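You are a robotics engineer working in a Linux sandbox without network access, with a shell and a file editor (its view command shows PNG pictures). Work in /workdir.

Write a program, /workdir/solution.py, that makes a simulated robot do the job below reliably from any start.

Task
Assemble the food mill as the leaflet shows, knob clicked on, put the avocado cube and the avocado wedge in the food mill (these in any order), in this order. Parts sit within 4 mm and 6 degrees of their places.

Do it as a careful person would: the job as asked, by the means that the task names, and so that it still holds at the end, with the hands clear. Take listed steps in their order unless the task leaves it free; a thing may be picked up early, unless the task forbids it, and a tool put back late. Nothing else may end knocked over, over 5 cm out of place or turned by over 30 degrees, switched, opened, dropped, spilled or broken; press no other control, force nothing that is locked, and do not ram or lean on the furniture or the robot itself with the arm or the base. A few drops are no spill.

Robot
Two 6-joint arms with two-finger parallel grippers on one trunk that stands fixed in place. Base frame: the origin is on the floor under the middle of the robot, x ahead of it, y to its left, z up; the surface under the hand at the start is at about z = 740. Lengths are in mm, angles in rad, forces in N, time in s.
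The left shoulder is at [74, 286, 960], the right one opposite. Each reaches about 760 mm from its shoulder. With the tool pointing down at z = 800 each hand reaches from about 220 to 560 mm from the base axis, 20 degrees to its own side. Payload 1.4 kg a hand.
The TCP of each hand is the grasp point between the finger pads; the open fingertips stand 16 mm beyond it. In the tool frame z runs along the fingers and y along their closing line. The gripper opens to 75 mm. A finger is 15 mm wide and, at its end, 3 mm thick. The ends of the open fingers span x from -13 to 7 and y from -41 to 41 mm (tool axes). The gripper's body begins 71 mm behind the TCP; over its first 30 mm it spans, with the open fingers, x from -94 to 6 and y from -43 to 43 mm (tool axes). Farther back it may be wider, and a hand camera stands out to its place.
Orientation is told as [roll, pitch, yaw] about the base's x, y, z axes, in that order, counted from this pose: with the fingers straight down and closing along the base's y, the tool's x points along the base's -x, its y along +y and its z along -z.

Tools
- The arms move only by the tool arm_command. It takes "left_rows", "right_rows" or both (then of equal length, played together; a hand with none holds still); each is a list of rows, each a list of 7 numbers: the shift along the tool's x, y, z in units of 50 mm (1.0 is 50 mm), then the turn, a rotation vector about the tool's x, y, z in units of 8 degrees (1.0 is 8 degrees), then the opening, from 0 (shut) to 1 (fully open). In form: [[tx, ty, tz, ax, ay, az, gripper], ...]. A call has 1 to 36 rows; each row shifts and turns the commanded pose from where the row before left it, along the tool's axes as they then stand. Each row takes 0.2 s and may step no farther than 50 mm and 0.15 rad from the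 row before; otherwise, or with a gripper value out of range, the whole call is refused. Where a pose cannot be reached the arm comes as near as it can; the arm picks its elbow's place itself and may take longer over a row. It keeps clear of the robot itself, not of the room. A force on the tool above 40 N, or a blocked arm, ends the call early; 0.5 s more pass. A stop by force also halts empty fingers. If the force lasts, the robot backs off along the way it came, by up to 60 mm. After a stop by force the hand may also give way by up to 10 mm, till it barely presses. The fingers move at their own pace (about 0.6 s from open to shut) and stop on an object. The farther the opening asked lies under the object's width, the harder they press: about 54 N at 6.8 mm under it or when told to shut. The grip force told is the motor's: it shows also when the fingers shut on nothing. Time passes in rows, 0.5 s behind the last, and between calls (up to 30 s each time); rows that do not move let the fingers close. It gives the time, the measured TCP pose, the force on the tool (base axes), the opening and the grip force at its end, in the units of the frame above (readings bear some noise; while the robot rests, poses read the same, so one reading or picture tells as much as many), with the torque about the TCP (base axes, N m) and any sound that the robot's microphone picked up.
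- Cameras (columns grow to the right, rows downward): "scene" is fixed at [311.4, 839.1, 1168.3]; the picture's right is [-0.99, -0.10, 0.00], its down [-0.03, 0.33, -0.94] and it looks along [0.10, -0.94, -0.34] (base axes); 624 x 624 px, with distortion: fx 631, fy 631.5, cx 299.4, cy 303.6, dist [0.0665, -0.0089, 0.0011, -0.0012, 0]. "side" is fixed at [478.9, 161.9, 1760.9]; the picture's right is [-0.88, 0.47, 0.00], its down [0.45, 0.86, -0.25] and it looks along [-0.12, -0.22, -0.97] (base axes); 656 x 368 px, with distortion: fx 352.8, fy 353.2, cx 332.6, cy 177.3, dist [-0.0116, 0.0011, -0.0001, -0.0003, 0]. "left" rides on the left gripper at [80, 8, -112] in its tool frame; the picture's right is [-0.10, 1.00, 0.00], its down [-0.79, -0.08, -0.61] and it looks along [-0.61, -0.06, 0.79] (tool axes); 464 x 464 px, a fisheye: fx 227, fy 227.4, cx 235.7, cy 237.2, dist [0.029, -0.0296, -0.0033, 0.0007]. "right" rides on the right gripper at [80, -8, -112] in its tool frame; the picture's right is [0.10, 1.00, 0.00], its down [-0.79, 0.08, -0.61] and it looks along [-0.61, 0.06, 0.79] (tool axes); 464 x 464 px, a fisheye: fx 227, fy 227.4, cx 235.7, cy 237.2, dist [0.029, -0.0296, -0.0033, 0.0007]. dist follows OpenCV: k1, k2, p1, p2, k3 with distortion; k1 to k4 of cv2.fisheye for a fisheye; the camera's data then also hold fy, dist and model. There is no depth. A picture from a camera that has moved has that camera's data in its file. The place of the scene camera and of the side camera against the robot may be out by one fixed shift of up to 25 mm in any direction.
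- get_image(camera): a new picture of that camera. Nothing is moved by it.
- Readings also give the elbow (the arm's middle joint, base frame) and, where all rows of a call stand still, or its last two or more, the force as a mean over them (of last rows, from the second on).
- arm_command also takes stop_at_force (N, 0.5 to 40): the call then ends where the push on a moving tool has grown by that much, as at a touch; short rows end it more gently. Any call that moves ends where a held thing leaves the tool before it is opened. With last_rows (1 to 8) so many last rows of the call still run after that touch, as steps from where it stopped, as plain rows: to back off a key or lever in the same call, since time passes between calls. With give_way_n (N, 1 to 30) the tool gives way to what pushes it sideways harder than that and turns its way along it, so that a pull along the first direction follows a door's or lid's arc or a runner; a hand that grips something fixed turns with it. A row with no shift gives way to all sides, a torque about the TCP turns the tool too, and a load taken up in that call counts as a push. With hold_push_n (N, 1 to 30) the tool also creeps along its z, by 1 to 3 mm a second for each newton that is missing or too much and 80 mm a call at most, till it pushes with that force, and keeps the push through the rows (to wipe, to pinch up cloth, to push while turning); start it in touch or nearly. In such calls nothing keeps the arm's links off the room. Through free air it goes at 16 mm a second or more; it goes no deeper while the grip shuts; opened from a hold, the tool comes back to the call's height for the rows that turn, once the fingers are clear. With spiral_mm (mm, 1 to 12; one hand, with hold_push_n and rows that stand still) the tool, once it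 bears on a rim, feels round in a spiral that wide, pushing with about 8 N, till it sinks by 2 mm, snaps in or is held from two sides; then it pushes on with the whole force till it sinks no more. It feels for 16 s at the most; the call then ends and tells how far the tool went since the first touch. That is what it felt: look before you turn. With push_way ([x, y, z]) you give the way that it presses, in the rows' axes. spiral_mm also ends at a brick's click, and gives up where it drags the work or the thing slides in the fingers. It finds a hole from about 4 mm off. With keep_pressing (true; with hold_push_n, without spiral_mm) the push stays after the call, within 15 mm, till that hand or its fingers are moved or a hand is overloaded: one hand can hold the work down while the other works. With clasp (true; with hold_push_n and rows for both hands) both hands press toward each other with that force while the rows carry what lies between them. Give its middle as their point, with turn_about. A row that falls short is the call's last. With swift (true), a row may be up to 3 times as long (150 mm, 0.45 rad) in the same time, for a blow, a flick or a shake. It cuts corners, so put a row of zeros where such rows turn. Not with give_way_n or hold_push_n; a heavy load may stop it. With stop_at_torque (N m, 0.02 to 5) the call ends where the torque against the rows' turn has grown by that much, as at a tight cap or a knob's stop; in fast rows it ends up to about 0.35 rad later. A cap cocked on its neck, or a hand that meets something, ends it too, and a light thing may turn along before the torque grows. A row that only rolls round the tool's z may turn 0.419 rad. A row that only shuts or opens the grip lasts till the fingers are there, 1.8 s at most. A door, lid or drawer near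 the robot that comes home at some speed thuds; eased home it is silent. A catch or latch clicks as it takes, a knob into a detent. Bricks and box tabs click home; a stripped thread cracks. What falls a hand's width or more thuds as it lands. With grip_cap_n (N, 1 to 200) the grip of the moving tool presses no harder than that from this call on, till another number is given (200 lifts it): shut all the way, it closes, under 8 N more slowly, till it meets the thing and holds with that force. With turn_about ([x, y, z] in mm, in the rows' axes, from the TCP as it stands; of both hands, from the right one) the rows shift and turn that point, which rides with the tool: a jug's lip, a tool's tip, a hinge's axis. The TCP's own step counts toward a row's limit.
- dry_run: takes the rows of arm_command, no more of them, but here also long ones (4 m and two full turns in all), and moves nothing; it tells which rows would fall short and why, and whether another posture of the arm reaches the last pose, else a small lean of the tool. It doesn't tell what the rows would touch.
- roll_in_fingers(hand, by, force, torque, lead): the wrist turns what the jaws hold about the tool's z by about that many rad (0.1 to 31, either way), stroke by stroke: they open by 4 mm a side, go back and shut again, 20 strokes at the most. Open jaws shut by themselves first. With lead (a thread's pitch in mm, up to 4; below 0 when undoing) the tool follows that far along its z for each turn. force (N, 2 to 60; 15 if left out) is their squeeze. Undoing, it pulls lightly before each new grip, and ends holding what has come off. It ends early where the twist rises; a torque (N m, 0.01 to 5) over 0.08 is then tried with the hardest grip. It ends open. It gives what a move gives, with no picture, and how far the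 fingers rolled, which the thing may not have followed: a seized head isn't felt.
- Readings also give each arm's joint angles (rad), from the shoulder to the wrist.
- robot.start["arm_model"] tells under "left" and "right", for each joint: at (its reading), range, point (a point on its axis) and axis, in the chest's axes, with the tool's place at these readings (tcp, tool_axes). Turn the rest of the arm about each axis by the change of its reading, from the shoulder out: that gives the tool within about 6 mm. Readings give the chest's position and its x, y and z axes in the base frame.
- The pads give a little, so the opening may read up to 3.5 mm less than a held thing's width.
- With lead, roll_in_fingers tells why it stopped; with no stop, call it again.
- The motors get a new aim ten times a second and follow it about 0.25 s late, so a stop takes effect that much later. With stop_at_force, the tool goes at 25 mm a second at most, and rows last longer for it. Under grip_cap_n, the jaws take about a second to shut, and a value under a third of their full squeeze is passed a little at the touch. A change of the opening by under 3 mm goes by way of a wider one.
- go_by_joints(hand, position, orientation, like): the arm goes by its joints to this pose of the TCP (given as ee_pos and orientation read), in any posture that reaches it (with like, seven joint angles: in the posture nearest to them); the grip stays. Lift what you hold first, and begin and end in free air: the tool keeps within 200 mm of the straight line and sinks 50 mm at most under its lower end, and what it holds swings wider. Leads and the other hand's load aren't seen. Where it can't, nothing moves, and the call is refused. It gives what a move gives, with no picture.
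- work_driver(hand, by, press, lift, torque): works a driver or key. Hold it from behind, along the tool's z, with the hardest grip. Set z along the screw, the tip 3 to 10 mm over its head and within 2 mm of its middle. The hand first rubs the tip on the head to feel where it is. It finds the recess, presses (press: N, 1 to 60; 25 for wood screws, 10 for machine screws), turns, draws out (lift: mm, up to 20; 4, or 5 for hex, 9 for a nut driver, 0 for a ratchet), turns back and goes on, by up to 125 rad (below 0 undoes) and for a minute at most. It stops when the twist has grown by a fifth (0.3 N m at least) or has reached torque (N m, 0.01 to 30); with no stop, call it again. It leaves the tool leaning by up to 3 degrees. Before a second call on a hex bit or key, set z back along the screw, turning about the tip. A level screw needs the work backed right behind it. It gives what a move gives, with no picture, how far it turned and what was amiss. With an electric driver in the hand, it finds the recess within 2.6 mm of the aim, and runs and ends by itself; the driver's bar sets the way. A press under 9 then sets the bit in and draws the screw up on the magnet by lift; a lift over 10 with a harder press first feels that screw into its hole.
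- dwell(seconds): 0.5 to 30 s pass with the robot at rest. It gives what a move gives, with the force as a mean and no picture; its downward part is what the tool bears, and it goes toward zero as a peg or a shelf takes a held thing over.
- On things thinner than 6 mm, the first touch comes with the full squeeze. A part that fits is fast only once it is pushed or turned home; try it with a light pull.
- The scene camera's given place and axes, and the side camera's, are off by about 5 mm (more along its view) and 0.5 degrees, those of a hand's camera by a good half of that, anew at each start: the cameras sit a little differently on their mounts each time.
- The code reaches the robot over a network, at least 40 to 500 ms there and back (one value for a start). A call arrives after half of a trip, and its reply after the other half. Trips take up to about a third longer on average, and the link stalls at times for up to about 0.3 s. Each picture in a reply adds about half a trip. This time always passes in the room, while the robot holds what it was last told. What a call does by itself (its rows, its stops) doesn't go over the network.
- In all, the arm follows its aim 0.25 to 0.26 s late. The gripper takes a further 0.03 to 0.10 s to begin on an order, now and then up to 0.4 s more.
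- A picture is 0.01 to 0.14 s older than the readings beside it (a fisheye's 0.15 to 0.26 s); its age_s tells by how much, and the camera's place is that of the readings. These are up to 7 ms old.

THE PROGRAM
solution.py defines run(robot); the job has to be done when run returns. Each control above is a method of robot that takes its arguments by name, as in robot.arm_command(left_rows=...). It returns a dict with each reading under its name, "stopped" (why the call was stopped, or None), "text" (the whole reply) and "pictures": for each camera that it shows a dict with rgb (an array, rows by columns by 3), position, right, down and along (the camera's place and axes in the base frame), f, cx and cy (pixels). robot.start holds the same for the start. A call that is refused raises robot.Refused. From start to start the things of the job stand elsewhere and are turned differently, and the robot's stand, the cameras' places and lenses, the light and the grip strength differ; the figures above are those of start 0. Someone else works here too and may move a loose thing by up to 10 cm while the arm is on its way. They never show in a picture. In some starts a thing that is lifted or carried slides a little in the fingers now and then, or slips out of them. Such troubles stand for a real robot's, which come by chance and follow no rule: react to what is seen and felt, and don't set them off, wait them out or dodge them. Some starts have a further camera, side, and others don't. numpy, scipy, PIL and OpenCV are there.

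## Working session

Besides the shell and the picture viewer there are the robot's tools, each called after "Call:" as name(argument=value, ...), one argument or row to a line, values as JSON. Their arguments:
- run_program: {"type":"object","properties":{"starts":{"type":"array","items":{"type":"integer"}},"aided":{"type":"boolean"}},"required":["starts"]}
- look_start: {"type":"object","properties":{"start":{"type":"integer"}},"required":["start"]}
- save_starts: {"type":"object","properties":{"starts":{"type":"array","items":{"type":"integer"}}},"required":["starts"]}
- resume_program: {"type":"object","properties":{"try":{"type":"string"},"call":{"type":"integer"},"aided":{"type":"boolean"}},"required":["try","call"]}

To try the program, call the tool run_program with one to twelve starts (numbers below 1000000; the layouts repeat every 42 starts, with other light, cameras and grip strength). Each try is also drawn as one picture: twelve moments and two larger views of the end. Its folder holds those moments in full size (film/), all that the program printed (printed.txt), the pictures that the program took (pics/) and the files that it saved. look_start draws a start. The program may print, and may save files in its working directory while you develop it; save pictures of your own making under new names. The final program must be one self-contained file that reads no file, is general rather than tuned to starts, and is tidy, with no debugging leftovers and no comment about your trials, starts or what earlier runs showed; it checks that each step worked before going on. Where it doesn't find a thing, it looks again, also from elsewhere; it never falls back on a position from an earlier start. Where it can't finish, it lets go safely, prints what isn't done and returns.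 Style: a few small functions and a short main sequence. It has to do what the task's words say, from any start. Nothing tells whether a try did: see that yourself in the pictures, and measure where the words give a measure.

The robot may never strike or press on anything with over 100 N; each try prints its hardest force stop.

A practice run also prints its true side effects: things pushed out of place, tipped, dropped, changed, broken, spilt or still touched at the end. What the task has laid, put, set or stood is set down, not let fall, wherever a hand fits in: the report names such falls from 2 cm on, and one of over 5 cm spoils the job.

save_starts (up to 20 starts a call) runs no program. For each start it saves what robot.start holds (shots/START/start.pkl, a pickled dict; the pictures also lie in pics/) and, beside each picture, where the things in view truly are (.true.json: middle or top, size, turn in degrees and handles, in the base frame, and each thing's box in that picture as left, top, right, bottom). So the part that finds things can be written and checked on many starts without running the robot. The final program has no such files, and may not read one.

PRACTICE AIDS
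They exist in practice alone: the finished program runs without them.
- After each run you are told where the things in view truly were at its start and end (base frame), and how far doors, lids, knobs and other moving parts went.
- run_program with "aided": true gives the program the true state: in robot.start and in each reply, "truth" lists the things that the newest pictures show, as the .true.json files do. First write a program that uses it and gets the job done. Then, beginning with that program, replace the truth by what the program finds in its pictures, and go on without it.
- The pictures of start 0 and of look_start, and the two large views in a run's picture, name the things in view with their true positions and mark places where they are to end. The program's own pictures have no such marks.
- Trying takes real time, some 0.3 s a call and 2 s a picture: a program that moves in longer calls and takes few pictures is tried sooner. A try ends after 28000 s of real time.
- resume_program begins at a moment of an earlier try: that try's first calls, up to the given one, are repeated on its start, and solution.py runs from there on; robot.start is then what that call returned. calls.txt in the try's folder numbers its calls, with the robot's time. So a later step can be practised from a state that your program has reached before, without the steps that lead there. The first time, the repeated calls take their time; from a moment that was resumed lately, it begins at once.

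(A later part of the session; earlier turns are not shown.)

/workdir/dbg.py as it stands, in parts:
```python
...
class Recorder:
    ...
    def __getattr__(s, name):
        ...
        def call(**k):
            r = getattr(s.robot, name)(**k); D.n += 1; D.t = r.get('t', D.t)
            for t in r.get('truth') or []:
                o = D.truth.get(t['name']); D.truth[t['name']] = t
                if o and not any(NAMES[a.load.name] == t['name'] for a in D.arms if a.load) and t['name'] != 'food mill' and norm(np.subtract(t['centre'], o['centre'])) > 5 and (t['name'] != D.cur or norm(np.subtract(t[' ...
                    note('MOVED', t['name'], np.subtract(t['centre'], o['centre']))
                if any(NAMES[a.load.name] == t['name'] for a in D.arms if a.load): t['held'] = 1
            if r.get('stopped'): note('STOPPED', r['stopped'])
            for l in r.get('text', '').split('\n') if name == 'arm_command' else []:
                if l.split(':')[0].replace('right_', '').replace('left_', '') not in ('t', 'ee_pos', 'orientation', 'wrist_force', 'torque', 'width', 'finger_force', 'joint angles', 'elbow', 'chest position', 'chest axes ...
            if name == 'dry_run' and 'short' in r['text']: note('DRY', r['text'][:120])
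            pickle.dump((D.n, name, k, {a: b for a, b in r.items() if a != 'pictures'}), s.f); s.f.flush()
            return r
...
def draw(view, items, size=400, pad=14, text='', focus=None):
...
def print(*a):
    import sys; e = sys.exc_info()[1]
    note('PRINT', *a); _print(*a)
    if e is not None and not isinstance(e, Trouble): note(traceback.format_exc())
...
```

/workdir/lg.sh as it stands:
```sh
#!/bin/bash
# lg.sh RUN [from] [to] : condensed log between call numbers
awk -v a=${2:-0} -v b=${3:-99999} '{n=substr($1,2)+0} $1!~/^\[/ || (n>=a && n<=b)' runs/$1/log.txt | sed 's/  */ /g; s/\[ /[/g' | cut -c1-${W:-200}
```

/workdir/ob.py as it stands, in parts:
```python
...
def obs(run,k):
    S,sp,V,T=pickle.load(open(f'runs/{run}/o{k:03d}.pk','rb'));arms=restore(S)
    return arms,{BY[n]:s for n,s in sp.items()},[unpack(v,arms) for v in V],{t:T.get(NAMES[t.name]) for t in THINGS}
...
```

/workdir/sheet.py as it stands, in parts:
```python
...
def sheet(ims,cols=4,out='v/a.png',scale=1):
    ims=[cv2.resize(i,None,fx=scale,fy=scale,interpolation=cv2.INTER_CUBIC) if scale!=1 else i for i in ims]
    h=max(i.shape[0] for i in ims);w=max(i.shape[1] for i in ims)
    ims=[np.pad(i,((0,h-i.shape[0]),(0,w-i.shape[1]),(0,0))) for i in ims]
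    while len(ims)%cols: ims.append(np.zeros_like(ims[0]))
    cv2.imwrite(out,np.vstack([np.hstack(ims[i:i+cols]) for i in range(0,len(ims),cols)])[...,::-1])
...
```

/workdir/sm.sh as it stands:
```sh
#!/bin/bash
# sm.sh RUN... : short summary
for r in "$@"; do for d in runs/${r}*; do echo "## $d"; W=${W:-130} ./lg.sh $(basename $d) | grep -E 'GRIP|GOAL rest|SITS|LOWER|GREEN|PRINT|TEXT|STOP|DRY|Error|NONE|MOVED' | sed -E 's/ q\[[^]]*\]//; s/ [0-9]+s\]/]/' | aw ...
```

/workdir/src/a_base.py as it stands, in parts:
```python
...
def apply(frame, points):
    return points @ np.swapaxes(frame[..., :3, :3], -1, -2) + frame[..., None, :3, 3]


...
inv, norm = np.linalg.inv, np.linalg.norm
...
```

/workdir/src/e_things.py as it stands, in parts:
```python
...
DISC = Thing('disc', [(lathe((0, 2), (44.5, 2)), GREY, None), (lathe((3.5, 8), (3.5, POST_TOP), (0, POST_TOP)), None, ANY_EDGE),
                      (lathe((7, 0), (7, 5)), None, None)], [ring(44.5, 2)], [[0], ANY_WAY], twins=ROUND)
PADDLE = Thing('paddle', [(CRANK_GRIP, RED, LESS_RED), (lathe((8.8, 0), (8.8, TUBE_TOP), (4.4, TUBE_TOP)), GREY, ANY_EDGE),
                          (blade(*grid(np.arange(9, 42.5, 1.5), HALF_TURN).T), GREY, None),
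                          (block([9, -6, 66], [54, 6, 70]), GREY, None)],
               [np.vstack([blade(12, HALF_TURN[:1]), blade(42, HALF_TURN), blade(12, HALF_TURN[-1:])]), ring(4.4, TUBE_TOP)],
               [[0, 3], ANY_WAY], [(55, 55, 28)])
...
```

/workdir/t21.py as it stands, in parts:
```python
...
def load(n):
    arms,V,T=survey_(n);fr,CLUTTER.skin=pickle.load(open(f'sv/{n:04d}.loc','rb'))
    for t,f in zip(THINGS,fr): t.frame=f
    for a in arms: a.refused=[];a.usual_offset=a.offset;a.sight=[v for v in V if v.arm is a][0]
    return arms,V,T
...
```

Call:
run_program(
  starts=[49,7,9,10],
  aided=true,
)

```text
start 49: the program ran to its end; ended at 1108 s after 539 calls; force stops 0; side effects: none; picture: runs/032_start49/film.png
truly, at the start (base frame, mm): yellow pudding basin middle [528.0, 102.0, 776.0], turned -73.0 degrees; mill hopper middle [555.0, 346.0, 774.0], turned 78.0 degrees; sieve disc middle [638.0, -69.0, 793.0], turned -77.0 degrees; crank paddle middle [510.0, -94.0, 800.0], turned 0.0 degrees; coil spring middle [557.0, -259.0, 750.0], turned -33.0 degrees; lock knob middle [659.0, 97.0, 749.0], turned -96.0 degrees; avocado cube middle [334.0, -165.0, 756.0], turned 35.0 degrees; food mill top [547.0, 308.0, 765.0], turned -12.0 degrees; avocado wedge middle [377.0, -126.0, 756.0], turned 47.0 degrees; blue tasting dish middle [355.0, -146.0, 744.0], turned 41.0 degrees; condensed milk tin middle [397.0, -325.0, 773.0], turned -90.0 degrees; oak peg board middle [500.0, -122.0, 757.0], turned -90.0 degrees; sprinkles jar middle [482.0, -325.0, 777.0], turned -90.0 degrees; vanilla bottle middle [560.0, -333.0, 781.0], turned -90.0 degrees; chocolate tub middle [607.0, -247.0, 767.0], turned -90.0 degrees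; brown carton left bottom flap middle [410.0, -465.0, 748.0], turned to 0.0 degrees (shut 90.0, open 0.0)
truly, at the end (base frame, mm): yellow pudding basin middle [529.0, 102.0, 776.0], turned -73.0 degrees; mill hopper middle [567.0, 104.0, 810.0], turned 3.0 degrees; sieve disc middle [530.0, 103.0, 833.0], turned -63.0 degrees; crank paddle middle [538.0, 104.0, 834.0], turned 12.0 degrees; coil spring middle [530.0, 103.0, 865.0], turned 19.0 degrees; lock knob middle [530.0, 103.0, 885.0], turned -156.0 degrees; avocado cube middle [536.0, 131.0, 797.0], turned 24.0 degrees; food mill top [529.0, 102.0, 802.0], turned -87.0 degrees; avocado wedge middle [496.0, 101.0, 805.0], turned 72.0 degrees; condensed milk tin middle [397.0, -325.0, 773.0], turned -90.0 degrees; brown carton left bottom flap middle [410.0, -465.0, 748.0], turned to 0.0 degrees (shut 90.0, open 0.0); brown carton front bottom flap middle [406.0, -490.0, 742.0], turned to 0.0 degrees (shut 90.0, open 0.0); sprinkles jar middle [482.0, -325.0, 777.0], turned -90.0 degrees; brown carton left wall middle [500.0, -465.0, 748.0], turned to 2.0 degrees (shut 90.0, open 0.0); brown carton middle [500.0, -490.0, 742.0], turned -90.0 degrees; vanilla bottle middle [560.0, -333.0, 781.0], turned -90.0 degrees
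truly, parts that move: brown carton left bottom flap turns from 90 (shut) to 0 (open) degrees: 0 at the start, 0 to 0 on the way, 0 at the end; brown carton front bottom flap turns from 90 (shut) to 0 (open) degrees: 0 at the start, 0 to 0 on the way, 0 at the end; brown carton left wall turns from 90 (shut) to 0 (open) degrees: 2 at the start, 2 to 2 on the way, 2 at the end; brown carton left top flap turns from 90 (shut) to 0 (open) degrees: 0 at the start, 0 to 0 on the way, 0 at the end
Trouble: the avocado wedge does not go home.
Trouble: the avocado wedge does not go home.
The mill is assembled and both pieces of avocado are in it.

start 7: the program ran to its end; ended at 1001 s after 486 calls; force stops 0; side effects: none; picture: runs/032_start7/film.png
truly, at the start (base frame, mm): yellow pudding basin middle [528.0, 102.0, 776.0], turned -73.0 degrees; mill hopper middle [555.0, 346.0, 774.0], turned 78.0 degrees; sieve disc middle [638.0, -69.0, 793.0], turned -77.0 degrees; crank paddle middle [510.0, -94.0, 800.0], turned 0.0 degrees; coil spring middle [557.0, -259.0, 750.0], turned -33.0 degrees; lock knob middle [659.0, 97.0, 749.0], turned -96.0 degrees; avocado cube middle [334.0, -165.0, 756.0], turned 35.0 degrees; food mill top [547.0, 308.0, 765.0], turned -12.0 degrees; avocado wedge middle [377.0, -126.0, 756.0], turned 47.0 degrees; blue tasting dish middle [355.0, -146.0, 744.0], turned 41.0 degrees; condensed milk tin middle [397.0, -325.0, 773.0], turned -90.0 degrees; oak peg board middle [500.0, -122.0, 757.0], turned -90.0 degrees; sprinkles jar middle [482.0, -325.0, 777.0], turned -90.0 degrees; vanilla bottle middle [560.0, -333.0, 781.0], turned -90.0 degrees; chocolate tub middle [607.0, -247.0, 767.0], turned -90.0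 degrees; brown carton left bottom flap middle [410.0, -465.0, 748.0], turned to 0.0 degrees (shut 90.0, open 0.0)
truly, at the end (base frame, mm): yellow pudding basin middle [528.0, 102.0, 776.0], turned -73.0 degrees; mill hopper middle [566.0, 103.0, 810.0], turned 2.0 degrees; sieve disc middle [527.0, 101.0, 833.0], turned -59.0 degrees; crank paddle middle [535.0, 101.0, 834.0], turned -6.0 degrees; coil spring middle [528.0, 102.0, 865.0], turned 23.0 degrees; lock knob middle [527.0, 101.0, 885.0], turned -147.0 degrees; avocado cube middle [526.0, 132.0, 800.0], turned 11.0 degrees; food mill top [528.0, 102.0, 802.0], turned -88.0 degrees; avocado wedge middle [499.0, 103.0, 807.0], turned 29.0 degrees; condensed milk tin middle [397.0, -325.0, 773.0], turned -90.0 degrees; brown carton left bottom flap middle [410.0, -465.0, 748.0], turned to 0.0 degrees (shut 90.0, open 0.0); brown carton front bottom flap middle [406.0, -490.0, 742.0], turned to 0.0 degrees (shut 90.0, open 0.0); sprinkles jar middle [482.0, -325.0, 777.0], turned -90.0 degrees; brown carton left wall middle [500.0, -465.0, 748.0], turned to 2.0 degrees (shut 90.0, open 0.0); brown carton middle [500.0, -490.0, 742.0], turned -90.0 degrees; vanilla bottle middle [560.0, -333.0, 781.0], turned -90.0 degrees
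truly, parts that move: brown carton left bottom flap turns from 90 (shut) to 0 (open) degrees: 0 at the start, 0 to 0 on the way, 0 at the end; brown carton front bottom flap turns from 90 (shut) to 0 (open) degrees: 0 at the start, 0 to 0 on the way, 0 at the end; brown carton left wall turns from 90 (shut) to 0 (open) degrees: 2 at the start, 2 to 2 on the way, 2 at the end; brown carton left top flap turns from 90 (shut) to 0 (open) degrees: 0 at the start, 0 to 0 on the way, 0 at the end; brown carton back bottom flap turns from 90 (shut) to 0 (open) degrees: 0 at the start, 0 to 0 on the way, 0 at the end
Trouble: the right arm stopped: stopped in row 4 (right hand): the arm was blocked; the commanded pose is now the measured one.
The mill is assembled and both pieces of avocado are in it.

start 9: the program ran to its end; ended at 1168 s after 556 calls; force stops 0; side effects: none; picture: runs/032_start9/film.png
truly, at the start (base frame, mm): yellow pudding basin middle [445.0, 29.0, 776.0], turned 16.0 degrees; mill hopper middle [452.0, 248.0, 774.0], turned -164.0 degrees; sieve disc middle [586.0, -154.0, 793.0], turned -98.0 degrees; crank paddle middle [497.0, -181.0, 773.0], turned 51.0 degrees; coil spring middle [301.0, 3.0, 750.0], turned 105.0 degrees; lock knob middle [624.0, 38.0, 749.0], turned 31.0 degrees; avocado cube middle [320.0, -206.0, 756.0], turned 97.0 degrees; food mill top [488.0, 259.0, 765.0], turned 106.0 degrees; avocado wedge middle [307.0, -149.0, 756.0], turned 109.0 degrees; blue tasting dish middle [314.0, -178.0, 744.0], turned 103.0 degrees; oak peg board middle [450.0, -172.0, 757.0], turned -90.0 degrees; condensed milk tin middle [347.0, -375.0, 773.0], turned -90.0 degrees; sprinkles jar middle [432.0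, -375.0, 777.0], turned -90.0 degrees; chocolate tub middle [557.0, -297.0, 767.0], turned -90.0 degrees; vanilla bottle middle [510.0, -383.0, 781.0], turned -90.0 degrees; wafer box middle [590.0, -383.0, 780.0], turned -90.0 degrees
truly, at the end (base frame, mm): yellow pudding basin middle [445.0, 29.0, 776.0], turned 16.0 degrees; mill hopper middle [427.0, 62.0, 810.0], turned 118.0 degrees; sieve disc middle [445.0, 29.0, 833.0], turned -48.0 degrees; crank paddle middle [448.0, 36.0, 834.0], turned 60.0 degrees; coil spring middle [445.0, 29.0, 865.0], turned 126.0 degrees; lock knob middle [445.0, 29.0, 885.0], turned 0.0 degrees; avocado cube middle [426.0, 54.0, 797.0], turned 141.0 degrees; food mill top [445.0, 29.0, 802.0], turned 28.0 degrees; avocado wedge middle [429.0, 9.0, 807.0], turned 59.0 degrees; condensed milk tin middle [347.0, -375.0, 773.0], turned -90.0 degrees; sprinkles jar middle [432.0, -375.0, 777.0], turned -90.0 degrees; brown carton left bottom flap middle [360.0, -515.0, 748.0], turned to 0.0 degrees (shut 90.0, open 0.0); brown carton front bottom flap middle [356.0, -540.0, 742.0], turned to 0.0 degrees (shut 90.0, open 0.0); brown carton left wall middle [450.0, -515.0, 748.0], turned to 2.0 degrees (shut 90.0, open 0.0); vanilla bottle middle [510.0, -383.0, 781.0], turned -90.0 degrees; brown carton middle [450.0, -540.0, 742.0], turned -90.0 degrees
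truly, parts that move: brown carton left bottom flap turns from 90 (shut) to 0 (open) degrees: 0 at the start, 0 to 0 on the way, 0 at the end; brown carton front bottom flap turns from 90 (shut) to 0 (open) degrees: 0 at the start, 0 to 0 on the way, 0 at the end; brown carton left wall turns from 90 (shut) to 0 (open) degrees: 2 at the start, 2 to 2 on the way, 2 at the end; brown carton left top flap turns from 90 (shut) to 0 (open) degrees: 0 at the start, 0 to 0 on the way, 0 at the end; brown carton front top flap turns from 90 (shut) to 0 (open) degrees: 0 at the start, 0 to 0 on the way, 0 at the end
Trouble: the right arm stopped: stopped in row 13 (right hand): the held thing left the tool; the commanded pose is now the measured one.
Trouble: the right arm stopped: stopped in row 11 (right hand): the held thing left the tool; the commanded pose is now the measured one.
Trouble: the left arm stopped: stopped in row 16 (left hand): the held thing left the tool; the commanded pose is now the measured one.
The mill is assembled and both pieces of avocado are in it.

start 10: the program ran to its end; ended at 932 s after 433 calls; force stops 0; side effects: none; picture: runs/032_start10/film.png
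truly, at the start (base frame, mm): yellow pudding basin middle [502.0, 122.0, 776.0], turned -94.0 degrees; mill hopper middle [446.0, 348.0, 774.0], turned -34.0 degrees; sieve disc middle [570.0, -43.0, 793.0], turned -82.0 degrees; crank paddle middle [348.0, 79.0, 767.0], turned -64.0 degrees; coil spring middle [330.0, -147.0, 750.0], turned 159.0 degrees; lock knob middle [611.0, -146.0, 749.0], turned 60.0 degrees; avocado cube middle [287.0, -50.0, 756.0], turned 8.0 degrees; food mill top [415.0, 369.0, 765.0], turned -124.0 degrees; avocado wedge middle [343.0, -36.0, 756.0], turned 20.0 degrees; blue tasting dish middle [315.0, -43.0, 744.0], turned 14.0 degrees; condensed milk tin middle [347.0, -275.0, 773.0], turned -90.0 degrees; oak peg board middle [450.0, -72.0, 757.0], turned -90.0 degrees; sprinkles jar middle [432.0, -275.0, 777.0], turned -90.0 degrees; vanilla bottle middle [510.0, -283.0, 781.0], turned -90.0 degrees; chocolate tub middle [557.0, -197.0, 767.0], turned -90.0 degrees; brown carton left bottom flap middle [360.0, -415.0, 748.0], turned to 0.0 degrees (shut 90.0, open 0.0)
truly, at the end (base frame, mm): yellow pudding basin middle [502.0, 122.0, 776.0], turned -94.0 degrees; mill hopper middle [540.0, 123.0, 810.0], turned 2.0 degrees; sieve disc middle [503.0, 122.0, 833.0], turned -67.0 degrees; crank paddle middle [511.0, 122.0, 834.0], turned 2.0 degrees; coil spring middle [502.0, 123.0, 865.0], turned -160.0 degrees; lock knob middle [503.0, 122.0, 885.0], turned 91.0 degrees; avocado cube middle [507.0, 149.0, 798.0], turned 9.0 degrees; food mill top [502.0, 122.0, 802.0], turned -88.0 degrees; avocado wedge middle [474.0, 115.0, 808.0], turned 24.0 degrees; condensed milk tin middle [347.0, -275.0, 773.0], turned -90.0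 degrees; brown carton left bottom flap middle [360.0, -415.0, 748.0], turned to 0.0 degrees (shut 90.0, open 0.0); brown carton front bottom flap middle [356.0, -440.0, 742.0], turned to 0.0 degrees (shut 90.0, open 0.0); sprinkles jar middle [432.0, -275.0, 777.0], turned -90.0 degrees; brown carton left wall middle [450.0, -415.0, 748.0], turned to 2.0 degrees (shut 90.0, open 0.0); brown carton middle [450.0, -440.0, 742.0], turned -90.0 degrees; brown carton back bottom flap middle [356.0, -590.0, 751.0], turned to 0.0 degrees (shut 90.0, open 0.0)
truly, parts that move: brown carton left bottom flap turns from 90 (shut) to 0 (open) degrees: 0 at the start, 0 to 0 on the way, 0 at the end; brown carton front bottom flap turns from 90 (shut) to 0 (open) degrees: 0 at the start, 0 to 0 on the way, 0 at the end; brown carton left wall turns from 90 (shut) to 0 (open) degrees: 2 at the start, 2 to 2 on the way, 2 at the end; brown carton back bottom flap turns from 90 (shut) to 0 (open) degrees: 0 at the start, 0 to 0 on the way, 0 at the end; brown carton left top flap turns from 90 (shut) to 0 (open) degrees: 0 at the start, 0 to 0 on the way, 0 at the end; brown carton front top flap turns from 90 (shut) to 0 (open) degrees: 0 at the start, 0 to 0 on the way, 0 at the end
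Trouble: the hopper is not where it was.
The mill is assembled and both pieces of avocado are in it.
```

```bash
cd /workdir; ./sm.sh 032
```

```text
## runs/032_start10

[44] GRIP hopper left h-35 p40 0.4 [46] MOVED mill hopper [-70. -63. 0.] 
[47] PRINT Trouble: the hopper is not where it was. 
[91] GRIP hopper left h-39 p40 1.5 [128] LOWER -0.4 [133] SITS True [0. 0. -0.8] 
[137] GRIP disc right h27 p50 0.5 [170] LOWER 0.8 [175] SITS True [1.2 -0.1 0.2] 
[179] GRIP paddle left h-104 p-16 3.7 [219] LOWER -1.5 [224] SITS True [1.5 -1.5 -1.6] 
[228] GRIP spring left h-60 p25 0.6 [262] LOWER -2.3 [267] SITS True [1.3 0.7 -2.7] 
[271] GRIP knob right h129 p-30 8.4 [284] GOAL rest [329.8 39.2 740. ] h140 p-30 5.5 
[296] GRIP knob left h-40 p25 0.1 [327] TEXT heard: snap [329] LOWER 0.5 
[337] GRIP avocado wedge left h19 p-0 0.5 [374] LOWER -0.9 [383] GREEN True [484.7 110.6 800.1] T[479. 119. 808.] y15 t14 
[385] GRIP avocado cube left h-82 p20 1.1 [422] LOWER -3.8 [423] MOVED avocado wedge [-6. -3. 0.] [431] GREEN True [503.5 131. 800. ] T[507. 149. 798.] y9 t21 
[433] PRINT The mill is assembled and both pieces of avocado are in it. 
## runs/032_start49

[44] GRIP knob left h-1 p40 8.6 [57] GOAL rest [419.9 208.2 740. ] h-50 p41 5.2 
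[70] GRIP hopper left h76 p40 1.8 [107] LOWER -0.1 [112] SITS True [0. 0. 0.8] 
[116] GRIP disc right h23 p50 0.5 [158] LOWER 0.5 [163] SITS True [1.1 0. 0.9] 
[167] GRIP paddle left h-12 p43 0.5 [207] LOWER -0.8 [212] SITS True [0.5 1.6 -2.5] 
[216] GRIP spring right h-19 p50 5.3 [250] LOWER -2.4 [255] SITS True [0.8 1.4 -3.3] 
[259] GRIP knob right h50 p50 0.6 [292] LOWER 0.1 [293] TEXT heard: snap 
[301] GRIP avocado wedge right h45 p10 1.3 [331] LOWER 78.3 [345] LOWER 76.4 [359] LOWER 75.1 
[360] PRINT Trouble: the avocado wedge does not go home. [402] LOWER 72.3 [416] LOWER 72.5 [430] LOWER 72.0 
[431] PRINT Trouble: the avocado wedge does not go home. [480] LOWER -6.0 [489] GREEN True [503.9 93.5 802.7] T[496. 101. 805.] y71 t77 
[491] GRIP avocado cube left h-58 p30 0.6 [528] LOWER -3.2 [537] GREEN True [544.7 120.5 802.6] T[536. 131. 797.] y24 t14 
[539] PRINT The mill is assembled and both pieces of avocado are in it. 
## runs/032_start7

[44] GRIP knob left h-10 p40 10.8 [57] GOAL rest [419.9 208.2 740. ] h-50 p40 5.2 
[70] GRIP hopper left h76 p40 1.7 [107] LOWER 1.7 [112] SITS True [0. 0. 0.2] 
[116] GRIP disc right h22 p50 0.5 [149] LOWER 1.1 [154] SITS True [0.2 0.7 0.9] 
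[158] GRIP paddle left h-12 p43 0.8 [216] LOWER -0.1 [221] SITS True [0.2 -0.4 -2.2] 
[225] GRIP spring right h-18 p50 2.3 [268] LOWER -2.3 [273] SITS True [0.4 -0.9 -3.1] 
[277] GRIP knob right h50 p50 0.6 [310] LOWER -0.2 [313] STOPPED stopped in row 4 (right hand): the arm was blocked; the commanded pose is now the measured one [313] TEXT stops so far: 1 [313] TEXT stopped in row 4 (right hand): the arm was blocked; the commanded pose is now the measured one 
[313] PRINT Trouble: the right arm stopped: stopped in row 4 (right hand): the arm was blocked; the commanded pose is now the [315] TEXT stops so far: 1 [316] TEXT stops so far: 1 [319] TEXT stops so far: 1 [321] TEXT stops so far: 1 [323] TEXT stops so far: 1 [325] TEXT stops so far: 1 [327] TEXT stops so far: 1 [329] TEXT stops so far: 1 [331] TEXT stops so far: 1 [333] TEXT stops so far: 1 [335] TEXT stops so far: 1 [337] TEXT stops so far: 1 [338] TEXT stops so far: 1 [340] TEXT stops so far: 1 [342] TEXT stops so far: 1 [345] TEXT stops so far: 1 [346] TEXT stops so far: 1 [349] TEXT stops so far: 1 [350] TEXT stops so far: 1 [353] TEXT stops so far: 1 [354] TEXT stops so far: 1 [355] TEXT stops so far: 1 [358] TEXT stops so far: 1 [359] TEXT stops so far: 1 [362] TEXT stops so far: 1 [363] TEXT stops so far: 1 [364] TEXT stops so far: 1 [365] TEXT stops so far: 1 [367] LOWER 0.1 [368] TEXT heard: snap [368] TEXT stops so far: 1 [369] TEXT stops so far: 1 [370] TEXT stops so far: 1 [371] TEXT stops so far: 1 [372] TEXT stops so far: 1 [373] TEXT stops so far: 1 [374] TEXT stops so far: 1 [375] TEXT stops so far: 1 [376] TEXT stops so far: 1 
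[376] GRIP avocado wedge right h45 p-0 1.6 [378] TEXT stops so far: 1 [380] TEXT stops so far: 1 [381] TEXT stops so far: 1 [383] TEXT stops so far: 1 [384] TEXT stops so far: 1 [386] TEXT stops so far: 1 [387] TEXT stops so far: 1 [388] TEXT stops so far: 1 [389] TEXT stops so far: 1 [391] TEXT stops so far: 1 [393] TEXT stops so far: 1 [396] TEXT stops so far: 1 [397] TEXT stops so far: 1 [400] TEXT stops so far: 1 [401] TEXT stops so far: 1 [404] TEXT stops so far: 1 [406] LOWER 69.7 [407] TEXT stops so far: 1 [410] TEXT stops so far: 1 [411] TEXT stops so far: 1 [414] TEXT stops so far: 1 [415] TEXT stops so far: 1 [418] TEXT stops so far: 1 [419] TEXT stops so far: 1 [420] TEXT stops so far: 1 [421] TEXT stops so far: 1 [422] TEXT stops so far: 1 [423] TEXT stops so far: 1 [424] TEXT stops so far: 1 [425] TEXT stops so far: 1 [427] LOWER -2.2 [428] TEXT stops so far: 1 [429] TEXT stops so far: 1 [430] TEXT stops so far: 1 [431] TEXT stops so far: 1 [432] TEXT stops so far: 1 [433] TEXT stops so far: 1 [434] TEXT stops so far: 1 [435] TEXT stops so far: 1 [436] GREEN True [504.1 93.4 801.9] T[499. 103. 808.] y29 t12 [437] TEXT stops so far: 1 [438] TEXT stops so far: 1 
[438] GRIP avocado cube left h-58 p30 1.5 [440] TEXT stops so far: 1 [442] TEXT stops so far: 1 [443] TEXT stops so far: 1 [445] TEXT stops so far: 1 [446] TEXT stops so far: 1 [448] TEXT stops so far: 1 [449] TEXT stops so far: 1 [450] TEXT stops so far: 1 [451] TEXT stops so far: 1 [453] TEXT stops so far: 1 [455] TEXT stops so far: 1 [458] TEXT stops so far: 1 [459] TEXT stops so far: 1 [462] TEXT stops so far: 1 [463] TEXT stops so far: 1 [466] TEXT stops so far: 1 [467] TEXT stops so far: 1 [468] TEXT stops so far: 1 [469] TEXT stops so far: 1 [470] TEXT stops so far: 1 [471] TEXT stops so far: 1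 [472] TEXT stops so far: 1 [473] TEXT stops so far: 1 [475] LOWER -2.5 [476] TEXT stops so far: 1 [477] TEXT stops so far: 1 [478] TEXT stops so far: 1 [479] TEXT stops so far: 1 [480] TEXT stops so far: 1 [481] TEXT stops so far: 1 [482] TEXT stops so far: 1 [483] TEXT stops so far: 1 [484] GREEN True [534.5 118.8 801.9] T[526. 132. 800.] y11 t3 [485] TEXT stops so far: 1 [486] TEXT stops so far: 1 
[486] PRINT The mill is assembled and both pieces of avocado are in it. 
## runs/032_start9

[44] GRIP hopper left h18 p20 0.1 [79] LOWER -0.9 [84] SITS True [0. 0. -1.4] 
[88] GRIP disc right h16 p35 0.3 [100] MOVED crank paddle [-6. -2. 2.] [101] MOVED crank paddle [-3. -2. 5.] [103] MOVED crank paddle [0. 6. -6.] [103] STOPPED stopped in row 13 (right hand): the held thing left the tool; the commanded pose is now the measured one [103] TEXT stopped in row 13 (right hand): the held thing left the tool; the commanded pose is now the measured one 
[103] PRINT Trouble: the right arm stopped: stopped in row 13 (right hand): the held thing left the tool; the commanded pose  
[147] GRIP disc right h19 p65 0.6 [162] STOPPED stopped in row 11 (right hand): the held thing left the tool; the commanded pose is now the measured one [162] TEXT stopped in row 11 (right hand): the held thing left the tool; the commanded pose is now the measured one 
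[162] PRINT Trouble: the right arm stopped: stopped in row 11 (right hand): the held thing left the tool; the commanded pose  
[206] GRIP disc left h-28 p65 0.8 [221] STOPPED stopped in row 16 (left hand): the held thing left the tool; the commanded pose is now the measured one [221] TEXT stopped in row 16 (left hand): the held thing left the tool; the commanded pose is now the measured one 
[221] PRINT Trouble: the left arm stopped: stopped in row 16 (left hand): the held thing left the tool; the commanded pose is 
[265] GRIP disc right h21 p35 1.4 [298] LOWER 0.4 [303] SITS True [-0.5 -0.4 0.5] 
[307] GRIP paddle right h25 p6 3.9 [347] LOWER -1.4 [352] SITS True [-0.7 0. -2.4] 
[356] GRIP spring left h-51 p20 0.5 [401] LOWER -2.5 [406] SITS True [0.1 0.3 -2.8] 
[410] GRIP knob left h-38 p40 0.4 [450] TEXT heard: snap [452] LOWER -0.8 
[460] GRIP avocado wedge right h111 p-20 -0.2 [497] LOWER -1.2 [506] GREEN True [427.9 27. 802.7] T[429. 9. 807.] y59 t14 
[508] GRIP avocado cube left h-81 p30 0.9 [545] LOWER -1.2 [554] GREEN True [423.2 72.8 802.6] T[426. 54. 797.] y141 t12 
[556] PRINT The mill is assembled and both pieces of avocado are in it. 
```

```bash
cd /workdir; sed -i "s/'mean force', 'truth', '')/'mean force', 'truth', '', 'stops so far')/" dbg.py; W=220 ./lg.sh 032_start49 301 345; echo; W=220 ./lg.sh 032_start7 300 314 | grep -v 'stops so'
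```

```text
[301 607s] fingers 74.7 0.0N
[301 607s] ==== DO avocado wedge
[301 607s] GRIP avocado wedge right h45 p10 q[0.5 0.6 1.9 0.4 1.5 -0.3] 1.3
[303 613s] approach True right [376.6 -134.9 764.2] off [0.9 -0. 3.9] trunk 122
[304 613s] best_move avocado wedge [0. 0. 0.] 0deg
[304 613s] o46 avocado wedge moved [-0.5 -0.6 0.9] drift tilt0.0 z743.4 avo0.76(96) T[377. -126. 756.] y47 t0
[305 616s] shift [-0.1 -0. -0.2] z806.9 lag[0.7 0.1 3.5] F[-0.4 -0.8 1.3] w59.6
[306 618s] shift [-0.3 0.5 -0.5] z786.6 lag[0.5 0.7 3. ] F[0.3 -0.1 1.7] w59.6
[307 618s] o47 avocado wedge moved [-1.1 -0.3 1.9] drift [-0.4 0.4 0. ] tilt0.0 z745.3 avo0.73(97)/0.60(121) T[377. -126. 756.] y47 t0
[308 620s] shift [-2.2 -0.1 -0.8] z774.2 lag[-1.9 0.9 2.4] F[-1.3 -0.8 1.2] w59.6
[309 622s] shift [0. 0.3 0.7] z767.7 lag[-1.9 1.3 3.1] F[-0.9 -0.2 0.6] w59.6
[310 622s] o48 avocado wedge moved [0.7 -0.2 -1.5] drift [-0. -0.5 -0.3] [0.2 -0.8 -0.5] tilt0.0 z743.8 avo0.74(97)/0.59(120)/0.41(131) T[377. -126. 756.] y47 t0
[311 625s] fingers 48.8 14.1N
[312 627s] shift [-3.7 -2.3 -5.3] z771.7 lag[-4.9 -0.8 -2.9] F[0.6 0.3 -2. ] w48.8
[313 628s] shift [0.4 0.3 -0.1] z781.7 lag[-4.5 -0.5 -3. ] F[0.3 0.7 -1.5] w48.8
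[314 630s] shift [-0.6 -0.2 0.2] z791.9 lag[-5.1 -0.7 -2.8] F[-0.4 0. -1.9] w48.8
[314 630s] GOAL mill [514.7 92.4 811.8] h23 p38 q[0.7 0.9 1.2 0.4 1.6 0.2] 2.7
[316 637s] approach True right [504.7 84.7 831.4] off [-0.7 -1.4 2. ] trunk 205
[318 643s] WATCHER [568.2 224.8 882.1] q[-0.1 0.9 1.2 0.8 0.9 0.5] room 59
[320 643s] best_move basin [-1.5 1.5 0. ] 0deg
[320 643s] best_move avocado wedge [0.8 0.5 -1.2] 0deg
[320 643s] o49 avocado wedge moved [-2.2 0.8 1.6] drift [-1.3 1.2 1.3] [-0.2 -0.6 1.4] tilt27.5 rel[-22.9 -2.6 135.9] avo0.22(103)/0.33(44) kno0.17(66)/0.44(64) T[503. 96. 929.] y27 t27
[321 648s] shift [0.3 -0.1 -2.4] z922.5 lag[-0.8 -1.2 -1.2] F[4. 3.2 1. ] w48.8
[322 650s] shift [-0.5 -0.9 -2.4] z911.4 lag[-1.3 -2.2 -3.6] F[1.9 1.7 0.3] w48.8
[324 650s] o50 avocado wedge moved [-0.3 0.1 -0.8] drift [-0.6 -0. -0.6] [-0.1 -0. 0. ] tilt27.7 rel[-23.4 -0.6 106.6] avo0.35(103)/0.09(45) kno0.00(19)/0.46(64) T[503. 98. 900.] y26 t28
[325 653s] shift [-0.5 -0.3 2.6] z910.6 lag[-1.9 -2.3 -1.3] F[-0.6 -0.9 0.4] w48.8
[326 654s] shift [0.5 1.7 5.5] z909.5 lag[-1.4 -0.5 4.3] F[3.8 3. 2.5] w48.8
[328 654s] o51 avocado wedge moved [-0.2 -0.4 0.4] drift [-0.4 -0.5 0.3] [-0.3 -0.1 0. ] tilt29.1 rel[-21.5 2. 106. ] avo0.29(103)/0.05(42) kno0.19(21)/0.52(61) T[504. 100. 899.] y26 t29
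[329 657s] shift [2.8 2.2 14.1] z908.8 lag[1.4 1.8 18.4] F[-2.4 -1.7 4.1] w48.8
[331 657s] o52 avocado wedge moved [-0.1 1.4 0.9] drift [-0.3 1.3 0.8] [0.2 0.1 -0. ] tilt29.9 rel[-19.2 3.8 106.3] avo0.25(104)/0.10(42) kno0.22(24)/0.16(57) T[506. 102. 900.] y26 t33
[331 657s] LOWER 78.3
[332 661s] shift [-4.5 -2.4 -17.6] z922.3 lag[-2.8 -0.7 0.6] F[-3.8 -3. -1.6] w48.8
[334 661s] best_move basin [0. 0. 0.] 0deg
[334 661s] best_move avocado wedge [0. 0. 0.] 0deg
[334 661s] o53 avocado wedge moved [-0.7 1.6 1.1] drift [-1.5 1. 1.5] [0.1 -0.6 1. ] tilt25.9 rel[-27.9 -0.7 117.2] avo0.27(104)/0.28(47) kno0.11(31)/0.64(64) T[497. 97. 911.] y27 t29
[335 666s] shift [-0.1 1. -3.1] z921.9 lag[-3.2 0.6 -2.7] F[3.9 3.9 0.8] w48.8
[336 668s] shift [-0.1 0.3 -2.5] z911.5 lag[-3.3 0.9 -5.1] F[6.6 6.2 1.3] w48.8
[338 668s] o54 avocado wedge moved [-0.7 -0.2 -0.7] drift [-0.7 -0.2 -0.6] [0. -0.1 0. ] tilt28.0 rel[-23.4 0.1 106.3] avo0.31(104)/0.23(45) kno0.00(19)/0.63(64) T[502. 97. 900.] y26 t31
[339 671s] shift [0. -0.2 2.5] z910.6 lag[-3.6 0.4 -2.9] F[2.2 1.8 0.4] w48.8
[340 672s] shift [0.9 1.4 4.3] z908.3 lag[-2.8 1.8 1.4] F[1. 1.1 1.4] w48.8
[342 672s] o55 avocado wedge moved [0.1 -0.4 0.5] drift [0.1 -0.3 0.4] [-0. -0. -0.] tilt28.7 rel[-21.4 1.3 104.5] avo0.32(104)/0.14(44) kno0.04(18)/0.71(60) T[504. 99. 898.] y26 t33
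[343 675s] shift [1.8 1. 12.7] z907.4 lag[-1.2 2.6 14. ] F[0.9 0.9 3.7] w48.8
[345 675s] o56 avocado wedge moved [-0.1 0.3 0.8] drift [-0.1 0.3 0.8] [-0.1 -0.1 -0.1] tilt29.6 rel[-20.5 2. 104.2] avo0.31(104)/0.14(44) kno0.00(20)/0.42(59) T[504. 99. 897.] y25 t37
[345 675s] LOWER 76.4

[300 601s] o47 knob moved [-0.3 -0. -0.4] drift [-0.4 -0.1 -0.4] [0. -0.2 0. ] tilt0.3 rel[-1. -0.2 119.7] kno0.81(39)/0.31(46) spr0.57(59)/0.30(51) T[527. 102. 912.] y-147 t5
[301 604s] shift [1.9 0.7 8.4] z921.3 lag[-1.5 0.9 2.8] F[0.2 0.4 1. ] w22.6
[302 606s] shift [0.1 -0.2 0.7] z909.5 lag[-1.4 0.6 3.4] F[-1.4 -1.1 0.1] w22.6
[304 606s] o48 knob moved [0.3 0.3 0.3] drift [0.2 0.3 0.3] [0. -0. -0.] tilt0.2 rel[-0.2 0.3 110.4] kno0.82(40)/0.31(43) spr0.62(60)/0.37(51) T[527. 102. 903.] y-147 t5
[305 609s] shift [0.1 -0.2 -1.6] z902.8 lag[-2.3 -0.1 1.3] F[-1.9 -1.4 1.4] w22.6
[306 610s] shift [1.4 0.8 2.7] z902.5 lag[-1. 0.7 3.9] F[1.4 0.9 0.4] w22.6
[307 612s] shift [-0.2 0.1 0.5] z895.9 lag[-1.1 0.8 4.4] F[-1.2 -1.3 0.9] w22.6
[308 613s] shift [1.1 1.1 1.9] z892.8 lag[-0.1 1.9 6.5] F[1.8 1.3 1.7] w22.6
[310 613s] o49 knob moved [0.8 -1.1 0.3] drift [0.9 -0.9 0.1] [-0.1 -0.1 0.2] tilt0.8 rel[1.3 0.8 93.8] kno0.68(39)/0.48(43) spr0.56(56)/0.23(37) T[529. 102. 886.] y-147 t6
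[310 613s] LOWER -0.2
[313 620s] STOPPED stopped in row 4 (right hand): the arm was blocked; the commanded pose is now the measured one
[313 620s] TEXT stopped in row 4 (right hand): the arm was blocked; the commanded pose is now the measured one
[313 620s] PRINT Trouble: the right arm stopped: stopped in row 4 (right hand): the arm was blocked; the commanded pose is now the measured one.
```

```bash
cd /workdir; W=200 ./lg.sh 032_start9 88 280 | grep -v -E 'find (basin|hopper|dish|board|avo|knob|spring)|fingers 7'
```

```text
[88 197s] ==== DO disc
[88 197s] GRIP disc right h16 p35 q[0.3 0.8 1.3 0.4 1.6 0. ] 0.3
[90 202s] approach True right [585.5 -131.4 838.5] off [-2.2 -1.7 -0.7] trunk 277
[91 202s] best_move disc [-1.1 -0.2 -1. ] 0deg
[91 202s] o9 disc moved [0.5 -0.2 2.5] drift tilt0.0 z743.1 dis0.84(254) T[586. -154. 793.] y-98 t0
[92 204s] shift [4.9 0.5 4.5] z889.6 lag[1.5 -1.5 3.9] F[-0.7 -0.3 1.1] w20.6
[93 206s] shift [-0.2 -0.4 0.8] z865.9 lag[1.1 -1.7 4.6] F[0.5 0.3 1.7] w20.6
[94 206s] o10 disc moved [-0.8 0.5 -0.1] drift [-0.6 0.6 -0.3] tilt0.0 z743.0 dis0.83(257)/0.82(307) T[586. -154. 793.] y-98 t0
[95 208s] shift [0.6 -0.4 -2. ] z846.0 lag[0.6 -2.4 3. ] F[-2.8 -1.3 0.5] w20.6
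[96 210s] shift [0.9 0.5 1.8] z841.7 lag[1.5 -1.9 4.8] F[0.4 -0.3 0.9] w20.6
[97 210s] o11 disc moved [0.1 -0. -0.2] drift [-0. -0.1 -0.1] [0. -0.1 -0.1] tilt0.0 z742.8 dis0.84(256)/0.82(308)/0.83(337) T[586. -154. 793.] y-98 t0
[98 212s] fingers 6.3 56.7N
[99 214s] shift [-1.9 -0.2 -9.4] z842.0 lag[-0.8 -1.9 -4.9] F[-2. -0.4 -2.1] w6.3
[100 215s] MOVED crank paddle [-6. -2. 2.]
[100 215s] shift [-3.6 -1.1 -7.7] z844.3 lag[-4.5 -2.9 -12.4] F[0. 0. -2.6] w6.3
[101 216s] MOVED crank paddle [-3. -2. 5.]
[101 216s] shift [0.1 0.3 1.9] z856.2 lag[-4.3 -2.6 -10.6] F[-2.6 -0.9 -2.7] w6.3
[101 216s] GOAL mill [442.4 43.9 781.6] h40 p35 q[0.7 0.6 1.5 0.4 1.6 0. ] 0.1
[103 220s] MOVED crank paddle [0. 6. -6.]
[103 220s] STOPPED stopped in row 13 (right hand): the held thing left the tool; the commanded pose is now the measured one
[103 220s] TEXT stopped in row 13 (right hand): the held thing left the tool; the commanded pose is now the measured one
[103 220s] PRINT Trouble: the right arm stopped: stopped in row 13 (right hand): the held thing left the tool; the commanded pose is now the measured one.
[147 320s] find disc 0.78 [602.6 -129.9 794.3] t0 T[598. -154. 793.] y-87 t0
[147 320s] find paddle 0.62 [493.5 -159.4 773.3] t63 T[488. -179. 773.] y58 t65
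[147 320s] knob tilt 0 0.00 -0.15
[147 320s] ==== DO disc
[147 320s] GRIP disc right h19 p65 q[0.3 0.7 1.9 -0.6 1.5 -0. ] 0.6
[149 354s] approach True right [597.5 -131.6 835.3] off [1.3 -1.8 4.9] trunk 284
[150 354s] best_move disc [-0.8 -0.2 -1.3] 0deg
[150 354s] o12 disc moved [-0.4 0.1 2.9] drift tilt0.1 z742.9 dis0.82(261) T[598. -154. 793.] y-87 t0
[151 357s] shift [0.4 1.2 0.9] z882.9 lag[0.4 -0.9 5.5] F[0.3 -0.2 1.4] w21.1
[152 359s] shift [0.9 0.7 -0.7] z861.3 lag[1.1 -0.3 4.9] F[-0.4 -0.4 1.5] w21.1
[153 359s] o13 disc moved [-0.3 -0.9 -0.8] drift [-0.1 -0.8 -0.8] tilt0.1 z742.1 dis0.83(260)/0.83(393) T[598. -154. 793.] y-87 t0
[154 361s] shift [0.6 1.4 0.8] z844.9 lag[0.6 0.7 5.5] F[0.3 0.6 1.8] w21.1
[155 362s] shift [0.3 0.3 -0.2] z836.0 lag[0.9 1. 5.4] F[0.1 0.3 1.4] w21.1
[156 362s] o14 disc moved [0.2 -1.4 -0.7] drift [0.3 -1.4 -0.6] [0.2 -1.4 -0.5] tilt0.2 z741.4 dis0.82(261)/0.82(395)/0.82(362) T[598. -154. 793.] y-87 t0
[157 365s] fingers 6.9 56.9N
[158 367s] shift [-2.5 -0.8 -9.3] z836.8 lag[-1.8 0.4 -3.7] F[2.3 0.6 -2.2] w6.9
[159 368s] shift [-3.6 -1.2 -7. ] z839.9 lag[-5.6 -0.7 -10.6] F[1.8 0.4 -3.3] w6.9
[160 370s] shift [-0.8 -0.3 -2.1] z847.8 lag[-6.4 -1. -12.7] F[-0.1 0. -2.7] w6.9
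[160 370s] GOAL mill [442.6 46.1 782.4] h60 p65 q[0.6 0.5 2.1 -0.5 1.2 -0.2] 0.3
[162 373s] STOPPED stopped in row 11 (right hand): the held thing left the tool; the commanded pose is now the measured one
[162 373s] TEXT stopped in row 11 (right hand): the held thing left the tool; the commanded pose is now the measured one
[162 373s] PRINT Trouble: the right arm stopped: stopped in row 11 (right hand): the held thing left the tool; the commanded pose is now the measured one.
[206 472s] find disc 0.78 [591. -133. 794.8] t0 T[586. -157. 793.] y-87 t0
[206 472s] find paddle 0.58 [490.5 -158.1 773.4] t63 T[485. -177. 773.] y62 t65
[206 472s] knob tilt 0 0.00 -0.19
[206 472s] ==== DO disc
[206 472s] GRIP disc left h-28 p65 q[0.7 1.1 1.1 -0.2 1.8 0.1] 0.8
[208 508s] approach True left [586.2 -130.5 835.9] off [-2. 1.6 1.9] trunk 280
[209 508s] best_move disc [0. 0. 0.] 0deg
[209 508s] o15 disc moved [-0.3 0.8 1.1] drift tilt0.0 z742.9 dis0.77(269) T[586. -157. 793.] y-87 t0
[210 510s] shift [1.3 -0.1 2.8] z884.7 lag[-0.6 1.1 4.8] F[2. -1.8 1. ] w20.9
[211 512s] shift [-0.2 0.2 -0.1] z861.8 lag[-0.6 1.1 4.6] F[-1.2 1.5 0.6] w20.9
[212 512s] o16 disc moved [-0.4 -0.1 -0.5] drift [-0.3 -0.1 -0.5] tilt0.0 z742.3 dis0.77(267)/0.79(405) T[586. -157. 793.] y-87 t0
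[213 514s] shift [-0.2 -1.1 1. ] z845.4 lag[-0.3 -0.4 5.8] F[0.2 -0.6 1. ] w20.9
[214 516s] shift [-0.9 -0.1 -2.8] z833.6 lag[-1. -0.5 3.2] F[-3. 2.4 1.2] w20.9
[215 516s] o17 disc moved [1.1 1.6 -0.6] drift [1. 1.7 -0.4] [1. 1.7 -0.4] tilt0.1 z741.7 dis0.77(268)/0.79(405)/0.79(414) T[586. -157. 793.] y-87 t0
[216 518s] fingers 6.7 56.7N
[217 520s] shift [-0.1 0.4 -8.8] z834.9 lag[-1. -0.1 -5.6] F[2.5 -2.5 -1.9] w6.7
[218 521s] shift [-3.2 2.8 -8.5] z836.4 lag[-3.9 2.6 -14.3] F[1.2 -1.2 -2. ] w6.7
[219 523s] shift [-1.6 1.3 -5.5] z840.9 lag[-5.3 3.9 -19.9] F[-0.3 0.9 -2.5] w6.7
[219 523s] GOAL mill [442.6 46.2 782.6] h-10 p65 q[0.7 0.3 2.3 -0.6 2.1 0.3] 0.3
[221 527s] STOPPED stopped in row 16 (left hand): the held thing left the tool; the commanded pose is now the measured one
[221 527s] TEXT stopped in row 16 (left hand): the held thing left the tool; the commanded pose is now the measured one
[221 527s] PRINT Trouble: the left arm stopped: stopped in row 16 (left hand): the held thing left the tool; the commanded pose is now the measured one.
[265 630s] find disc 0.75 [594. -62.2 795. ] t0 T[592. -86. 793.] y-65 t0
[265 630s] find paddle 0.60 [488.9 -154.5 773.5] t64 T[483. -174. 773.] y67 t65
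[265 630s] knob tilt 0 0.00 -0.18
[265 630s] ==== DO disc
[265 630s] GRIP disc right h21 p35 q[0.4 0.9 1.1 0.5 1.6 0.1] 1.4
[267 665s] approach True right [588.8 -64.2 839. ] off [-1.6 -2.4 2. ] trunk 283
[268 665s] best_move disc [-1.1 -0.2 -1. ] 0deg
[268 665s] o18 disc moved [0.4 -0.1 2.7] drift tilt0.0 z743.7 dis0.83(267) T[592. -86. 793.] y-65 t0
[269 668s] shift [3.9 1.9 4.2] z889.9 lag[1.2 -1.1 6.1] F[-1.2 -0.6 0.7] w21.8
[270 670s] shift [0.7 0.7 -0.2] z865.5 lag[1.7 -0.3 5.9] F[2.6 0.8 1.5] w21.8
[271 670s] o19 disc moved [-0.6 0.4 -0.2] drift [-0.5 0.4 -0.3] tilt0.0 z743.6 dis0.83(268)/0.82(324) T[592. -86. 793.] y-65 t0
[272 672s] shift [1.4 1. 0.8] z849.4 lag[2. 0.5 6.9] F[0.7 0.6 1.2] w21.8
[273 674s] shift [-0.5 -0.2 -0.8] z839.7 lag[1.4 0.4 6.1] F[1.6 0.6 1.5] w21.8
[274 674s] o20 disc moved [0.3 -1. -0.7] drift [0.2 -1. -0.3] [0.2 -1. -0.4] tilt0.1 z742.9 dis0.83(266)/0.82(324)/0.81(355) T[592. -86. 793.] y-65 t0
[275 676s] fingers 6.5 56.9N
[276 678s] shift [-1.5 -0.7 -9.4] z840.1 lag[0.1 -0.8 -3.5] F[0.5 -0.1 -1.8] w6.5
[277 679s] shift [-4.4 -1.4 -6.9] z843.1 lag[-4.4 -2.1 -10.2] F[-3.4 -1.4 -2.5] w6.5
[278 681s] shift [-0.1 -0.9 -0.9] z852.3 lag[-4.5 -3. -11.1] F[0.9 0.5 -1.8] w6.5
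[278 681s] GOAL mill [442.8 46.7 782.3] h40 p35 q[0.7 0.6 1.5 0.4 1.6 0. ] 0.1
[280 686s] approach True right [438.2 42.9 878.8] off [-1.5 -1.6 -0.4] trunk 166
```

```bash
cd /workdir; export OMP_NUM_THREADS=1; python3 - <<'E'
from ob import *
ims=[]
for k in (9,12,15):
    arms,sp,V,T=obs('032_start9',k);v=V[-1]
    ims.append(draw(v,[(DISC,DISC.frame),(PADDLE,PADDLE.frame)],size=500))
    D=apply(DISC.frame,DISC.skin);P=apply(PADDLE.frame,PADDLE.skin)
    d=norm(P[:,:2]-DISC.frame[:2,3],axis=1);print(d.min(),P[d<47][:,2].min() if (d<47).any() else 0,P[d.argmin()])
sheet(ims,3)
f=open('runs/032_start9/rec.pk','rb')
while 1:
    try: n,name,k,r=pickle.load(f)
    except EOFError: break
    if n in (98,99,100,101,103,104,157,158,159,160,162,163,216,217,218,219,221,222):
        h='right' if n<200 else 'left';t={x['name']:x for x in r.get('truth',[])}
        print(n,name,len(k.get(h+'_rows',[])),r[h+'_ee_pos'],r[h+'_width'],r[h+'_finger_force'],r.get('heard'),[(x['centre'],x['tilt']) for nn,x in t.items() if nn in('sieve disc','crank paddle')])
E
```

```text
27.72482184609683 745.170433570878 [ 562.87 -136.88  757.62]
51.56651758316389 0 [ 550.19 -130.08  757.62]
46.34355365989709 757.4152913792375 [ 544.98 -127.25  758.88]
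98 arm_command 6 [580.9, -154.1, 836.9] 6.3 56.7 None [([585.0, -152.0, 793.0], 0), ([497.0, -181.0, 773.0], 65)]
99 arm_command 4 [579.0, -154.3, 837.6] 6.3 56.8 None [([583.0, -153.0, 793.0], 1), ([497.0, -182.0, 773.0], 65)]
100 arm_command 4 [575.3, -155.3, 840.1] 6.3 56.7 None [([579.0, -154.0, 795.0], 2), ([491.0, -184.0, 775.0], 63)]
101 arm_command 4 [575.5, -155.0, 851.9] 6.3 57.2 None [([579.0, -153.0, 807.0], 1), ([488.0, -186.0, 780.0], 57)]
103 arm_command 23 [543.5, -93.8, 967.7] 0.0 43.9 None [([598.0, -154.0, 793.0], 0), ([488.0, -179.0, 773.0], 65)]
104 dwell 0 [543.5, -94.0, 967.8] 0.0 44.1 None [([598.0, -154.0, 793.0], 0), ([488.0, -179.0, 773.0], 65)]
157 arm_command 6 [595.6, -154.6, 827.8] 6.9 56.9 None [([597.0, -153.0, 793.0], 0), ([488.0, -179.0, 773.0], 65)]
158 arm_command 4 [593.0, -155.4, 828.6] 6.9 57.2 None [([594.0, -154.0, 794.0], 1), ([488.0, -179.0, 773.0], 65)]
159 arm_command 4 [589.2, -156.5, 831.7] 6.9 56.8 None [([589.0, -155.0, 796.0], 2), ([488.0, -179.0, 773.0], 65)]
160 arm_command 4 [588.4, -156.8, 839.6] 6.9 57.3 None [([588.0, -155.0, 804.0], 2), ([487.0, -179.0, 775.0], 63)]
162 arm_command 23 [562.3, -98.4, 932.9] 0.0 43.8 None [([586.0, -157.0, 793.0], 0), ([485.0, -177.0, 773.0], 65)]
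163 dwell 0 [562.3, -98.6, 932.8] 0.0 44.0 None [([586.0, -157.0, 793.0], 0), ([485.0, -177.0, 773.0], 65)]
216 arm_command 6 [571.3, -159.9, 848.6] 6.7 56.7 None [([585.0, -158.0, 793.0], 0), ([485.0, -177.0, 773.0], 65)]
217 arm_command 4 [571.3, -159.6, 849.7] 6.7 56.9 None [([584.0, -158.0, 793.0], 1), ([485.0, -177.0, 773.0], 65)]
218 arm_command 4 [568.4, -156.9, 851.0] 6.7 56.5 None [([580.0, -154.0, 795.0], 2), ([485.0, -177.0, 773.0], 65)]
219 arm_command 4 [567.0, -155.6, 855.4] 6.7 57.0 None [([579.0, -152.0, 798.0], 3), ([483.0, -177.0, 774.0], 64)]
221 arm_command 24 [490.3, -52.0, 993.9] 0.0 43.9 None [([592.0, -86.0, 793.0], 0), ([483.0, -174.0, 773.0], 65)]
222 dwell 0 [490.4, -52.0, 994.1] 0.0 43.6 None [([592.0, -86.0, 793.0], 0), ([483.0, -174.0, 773.0], 65)]
```

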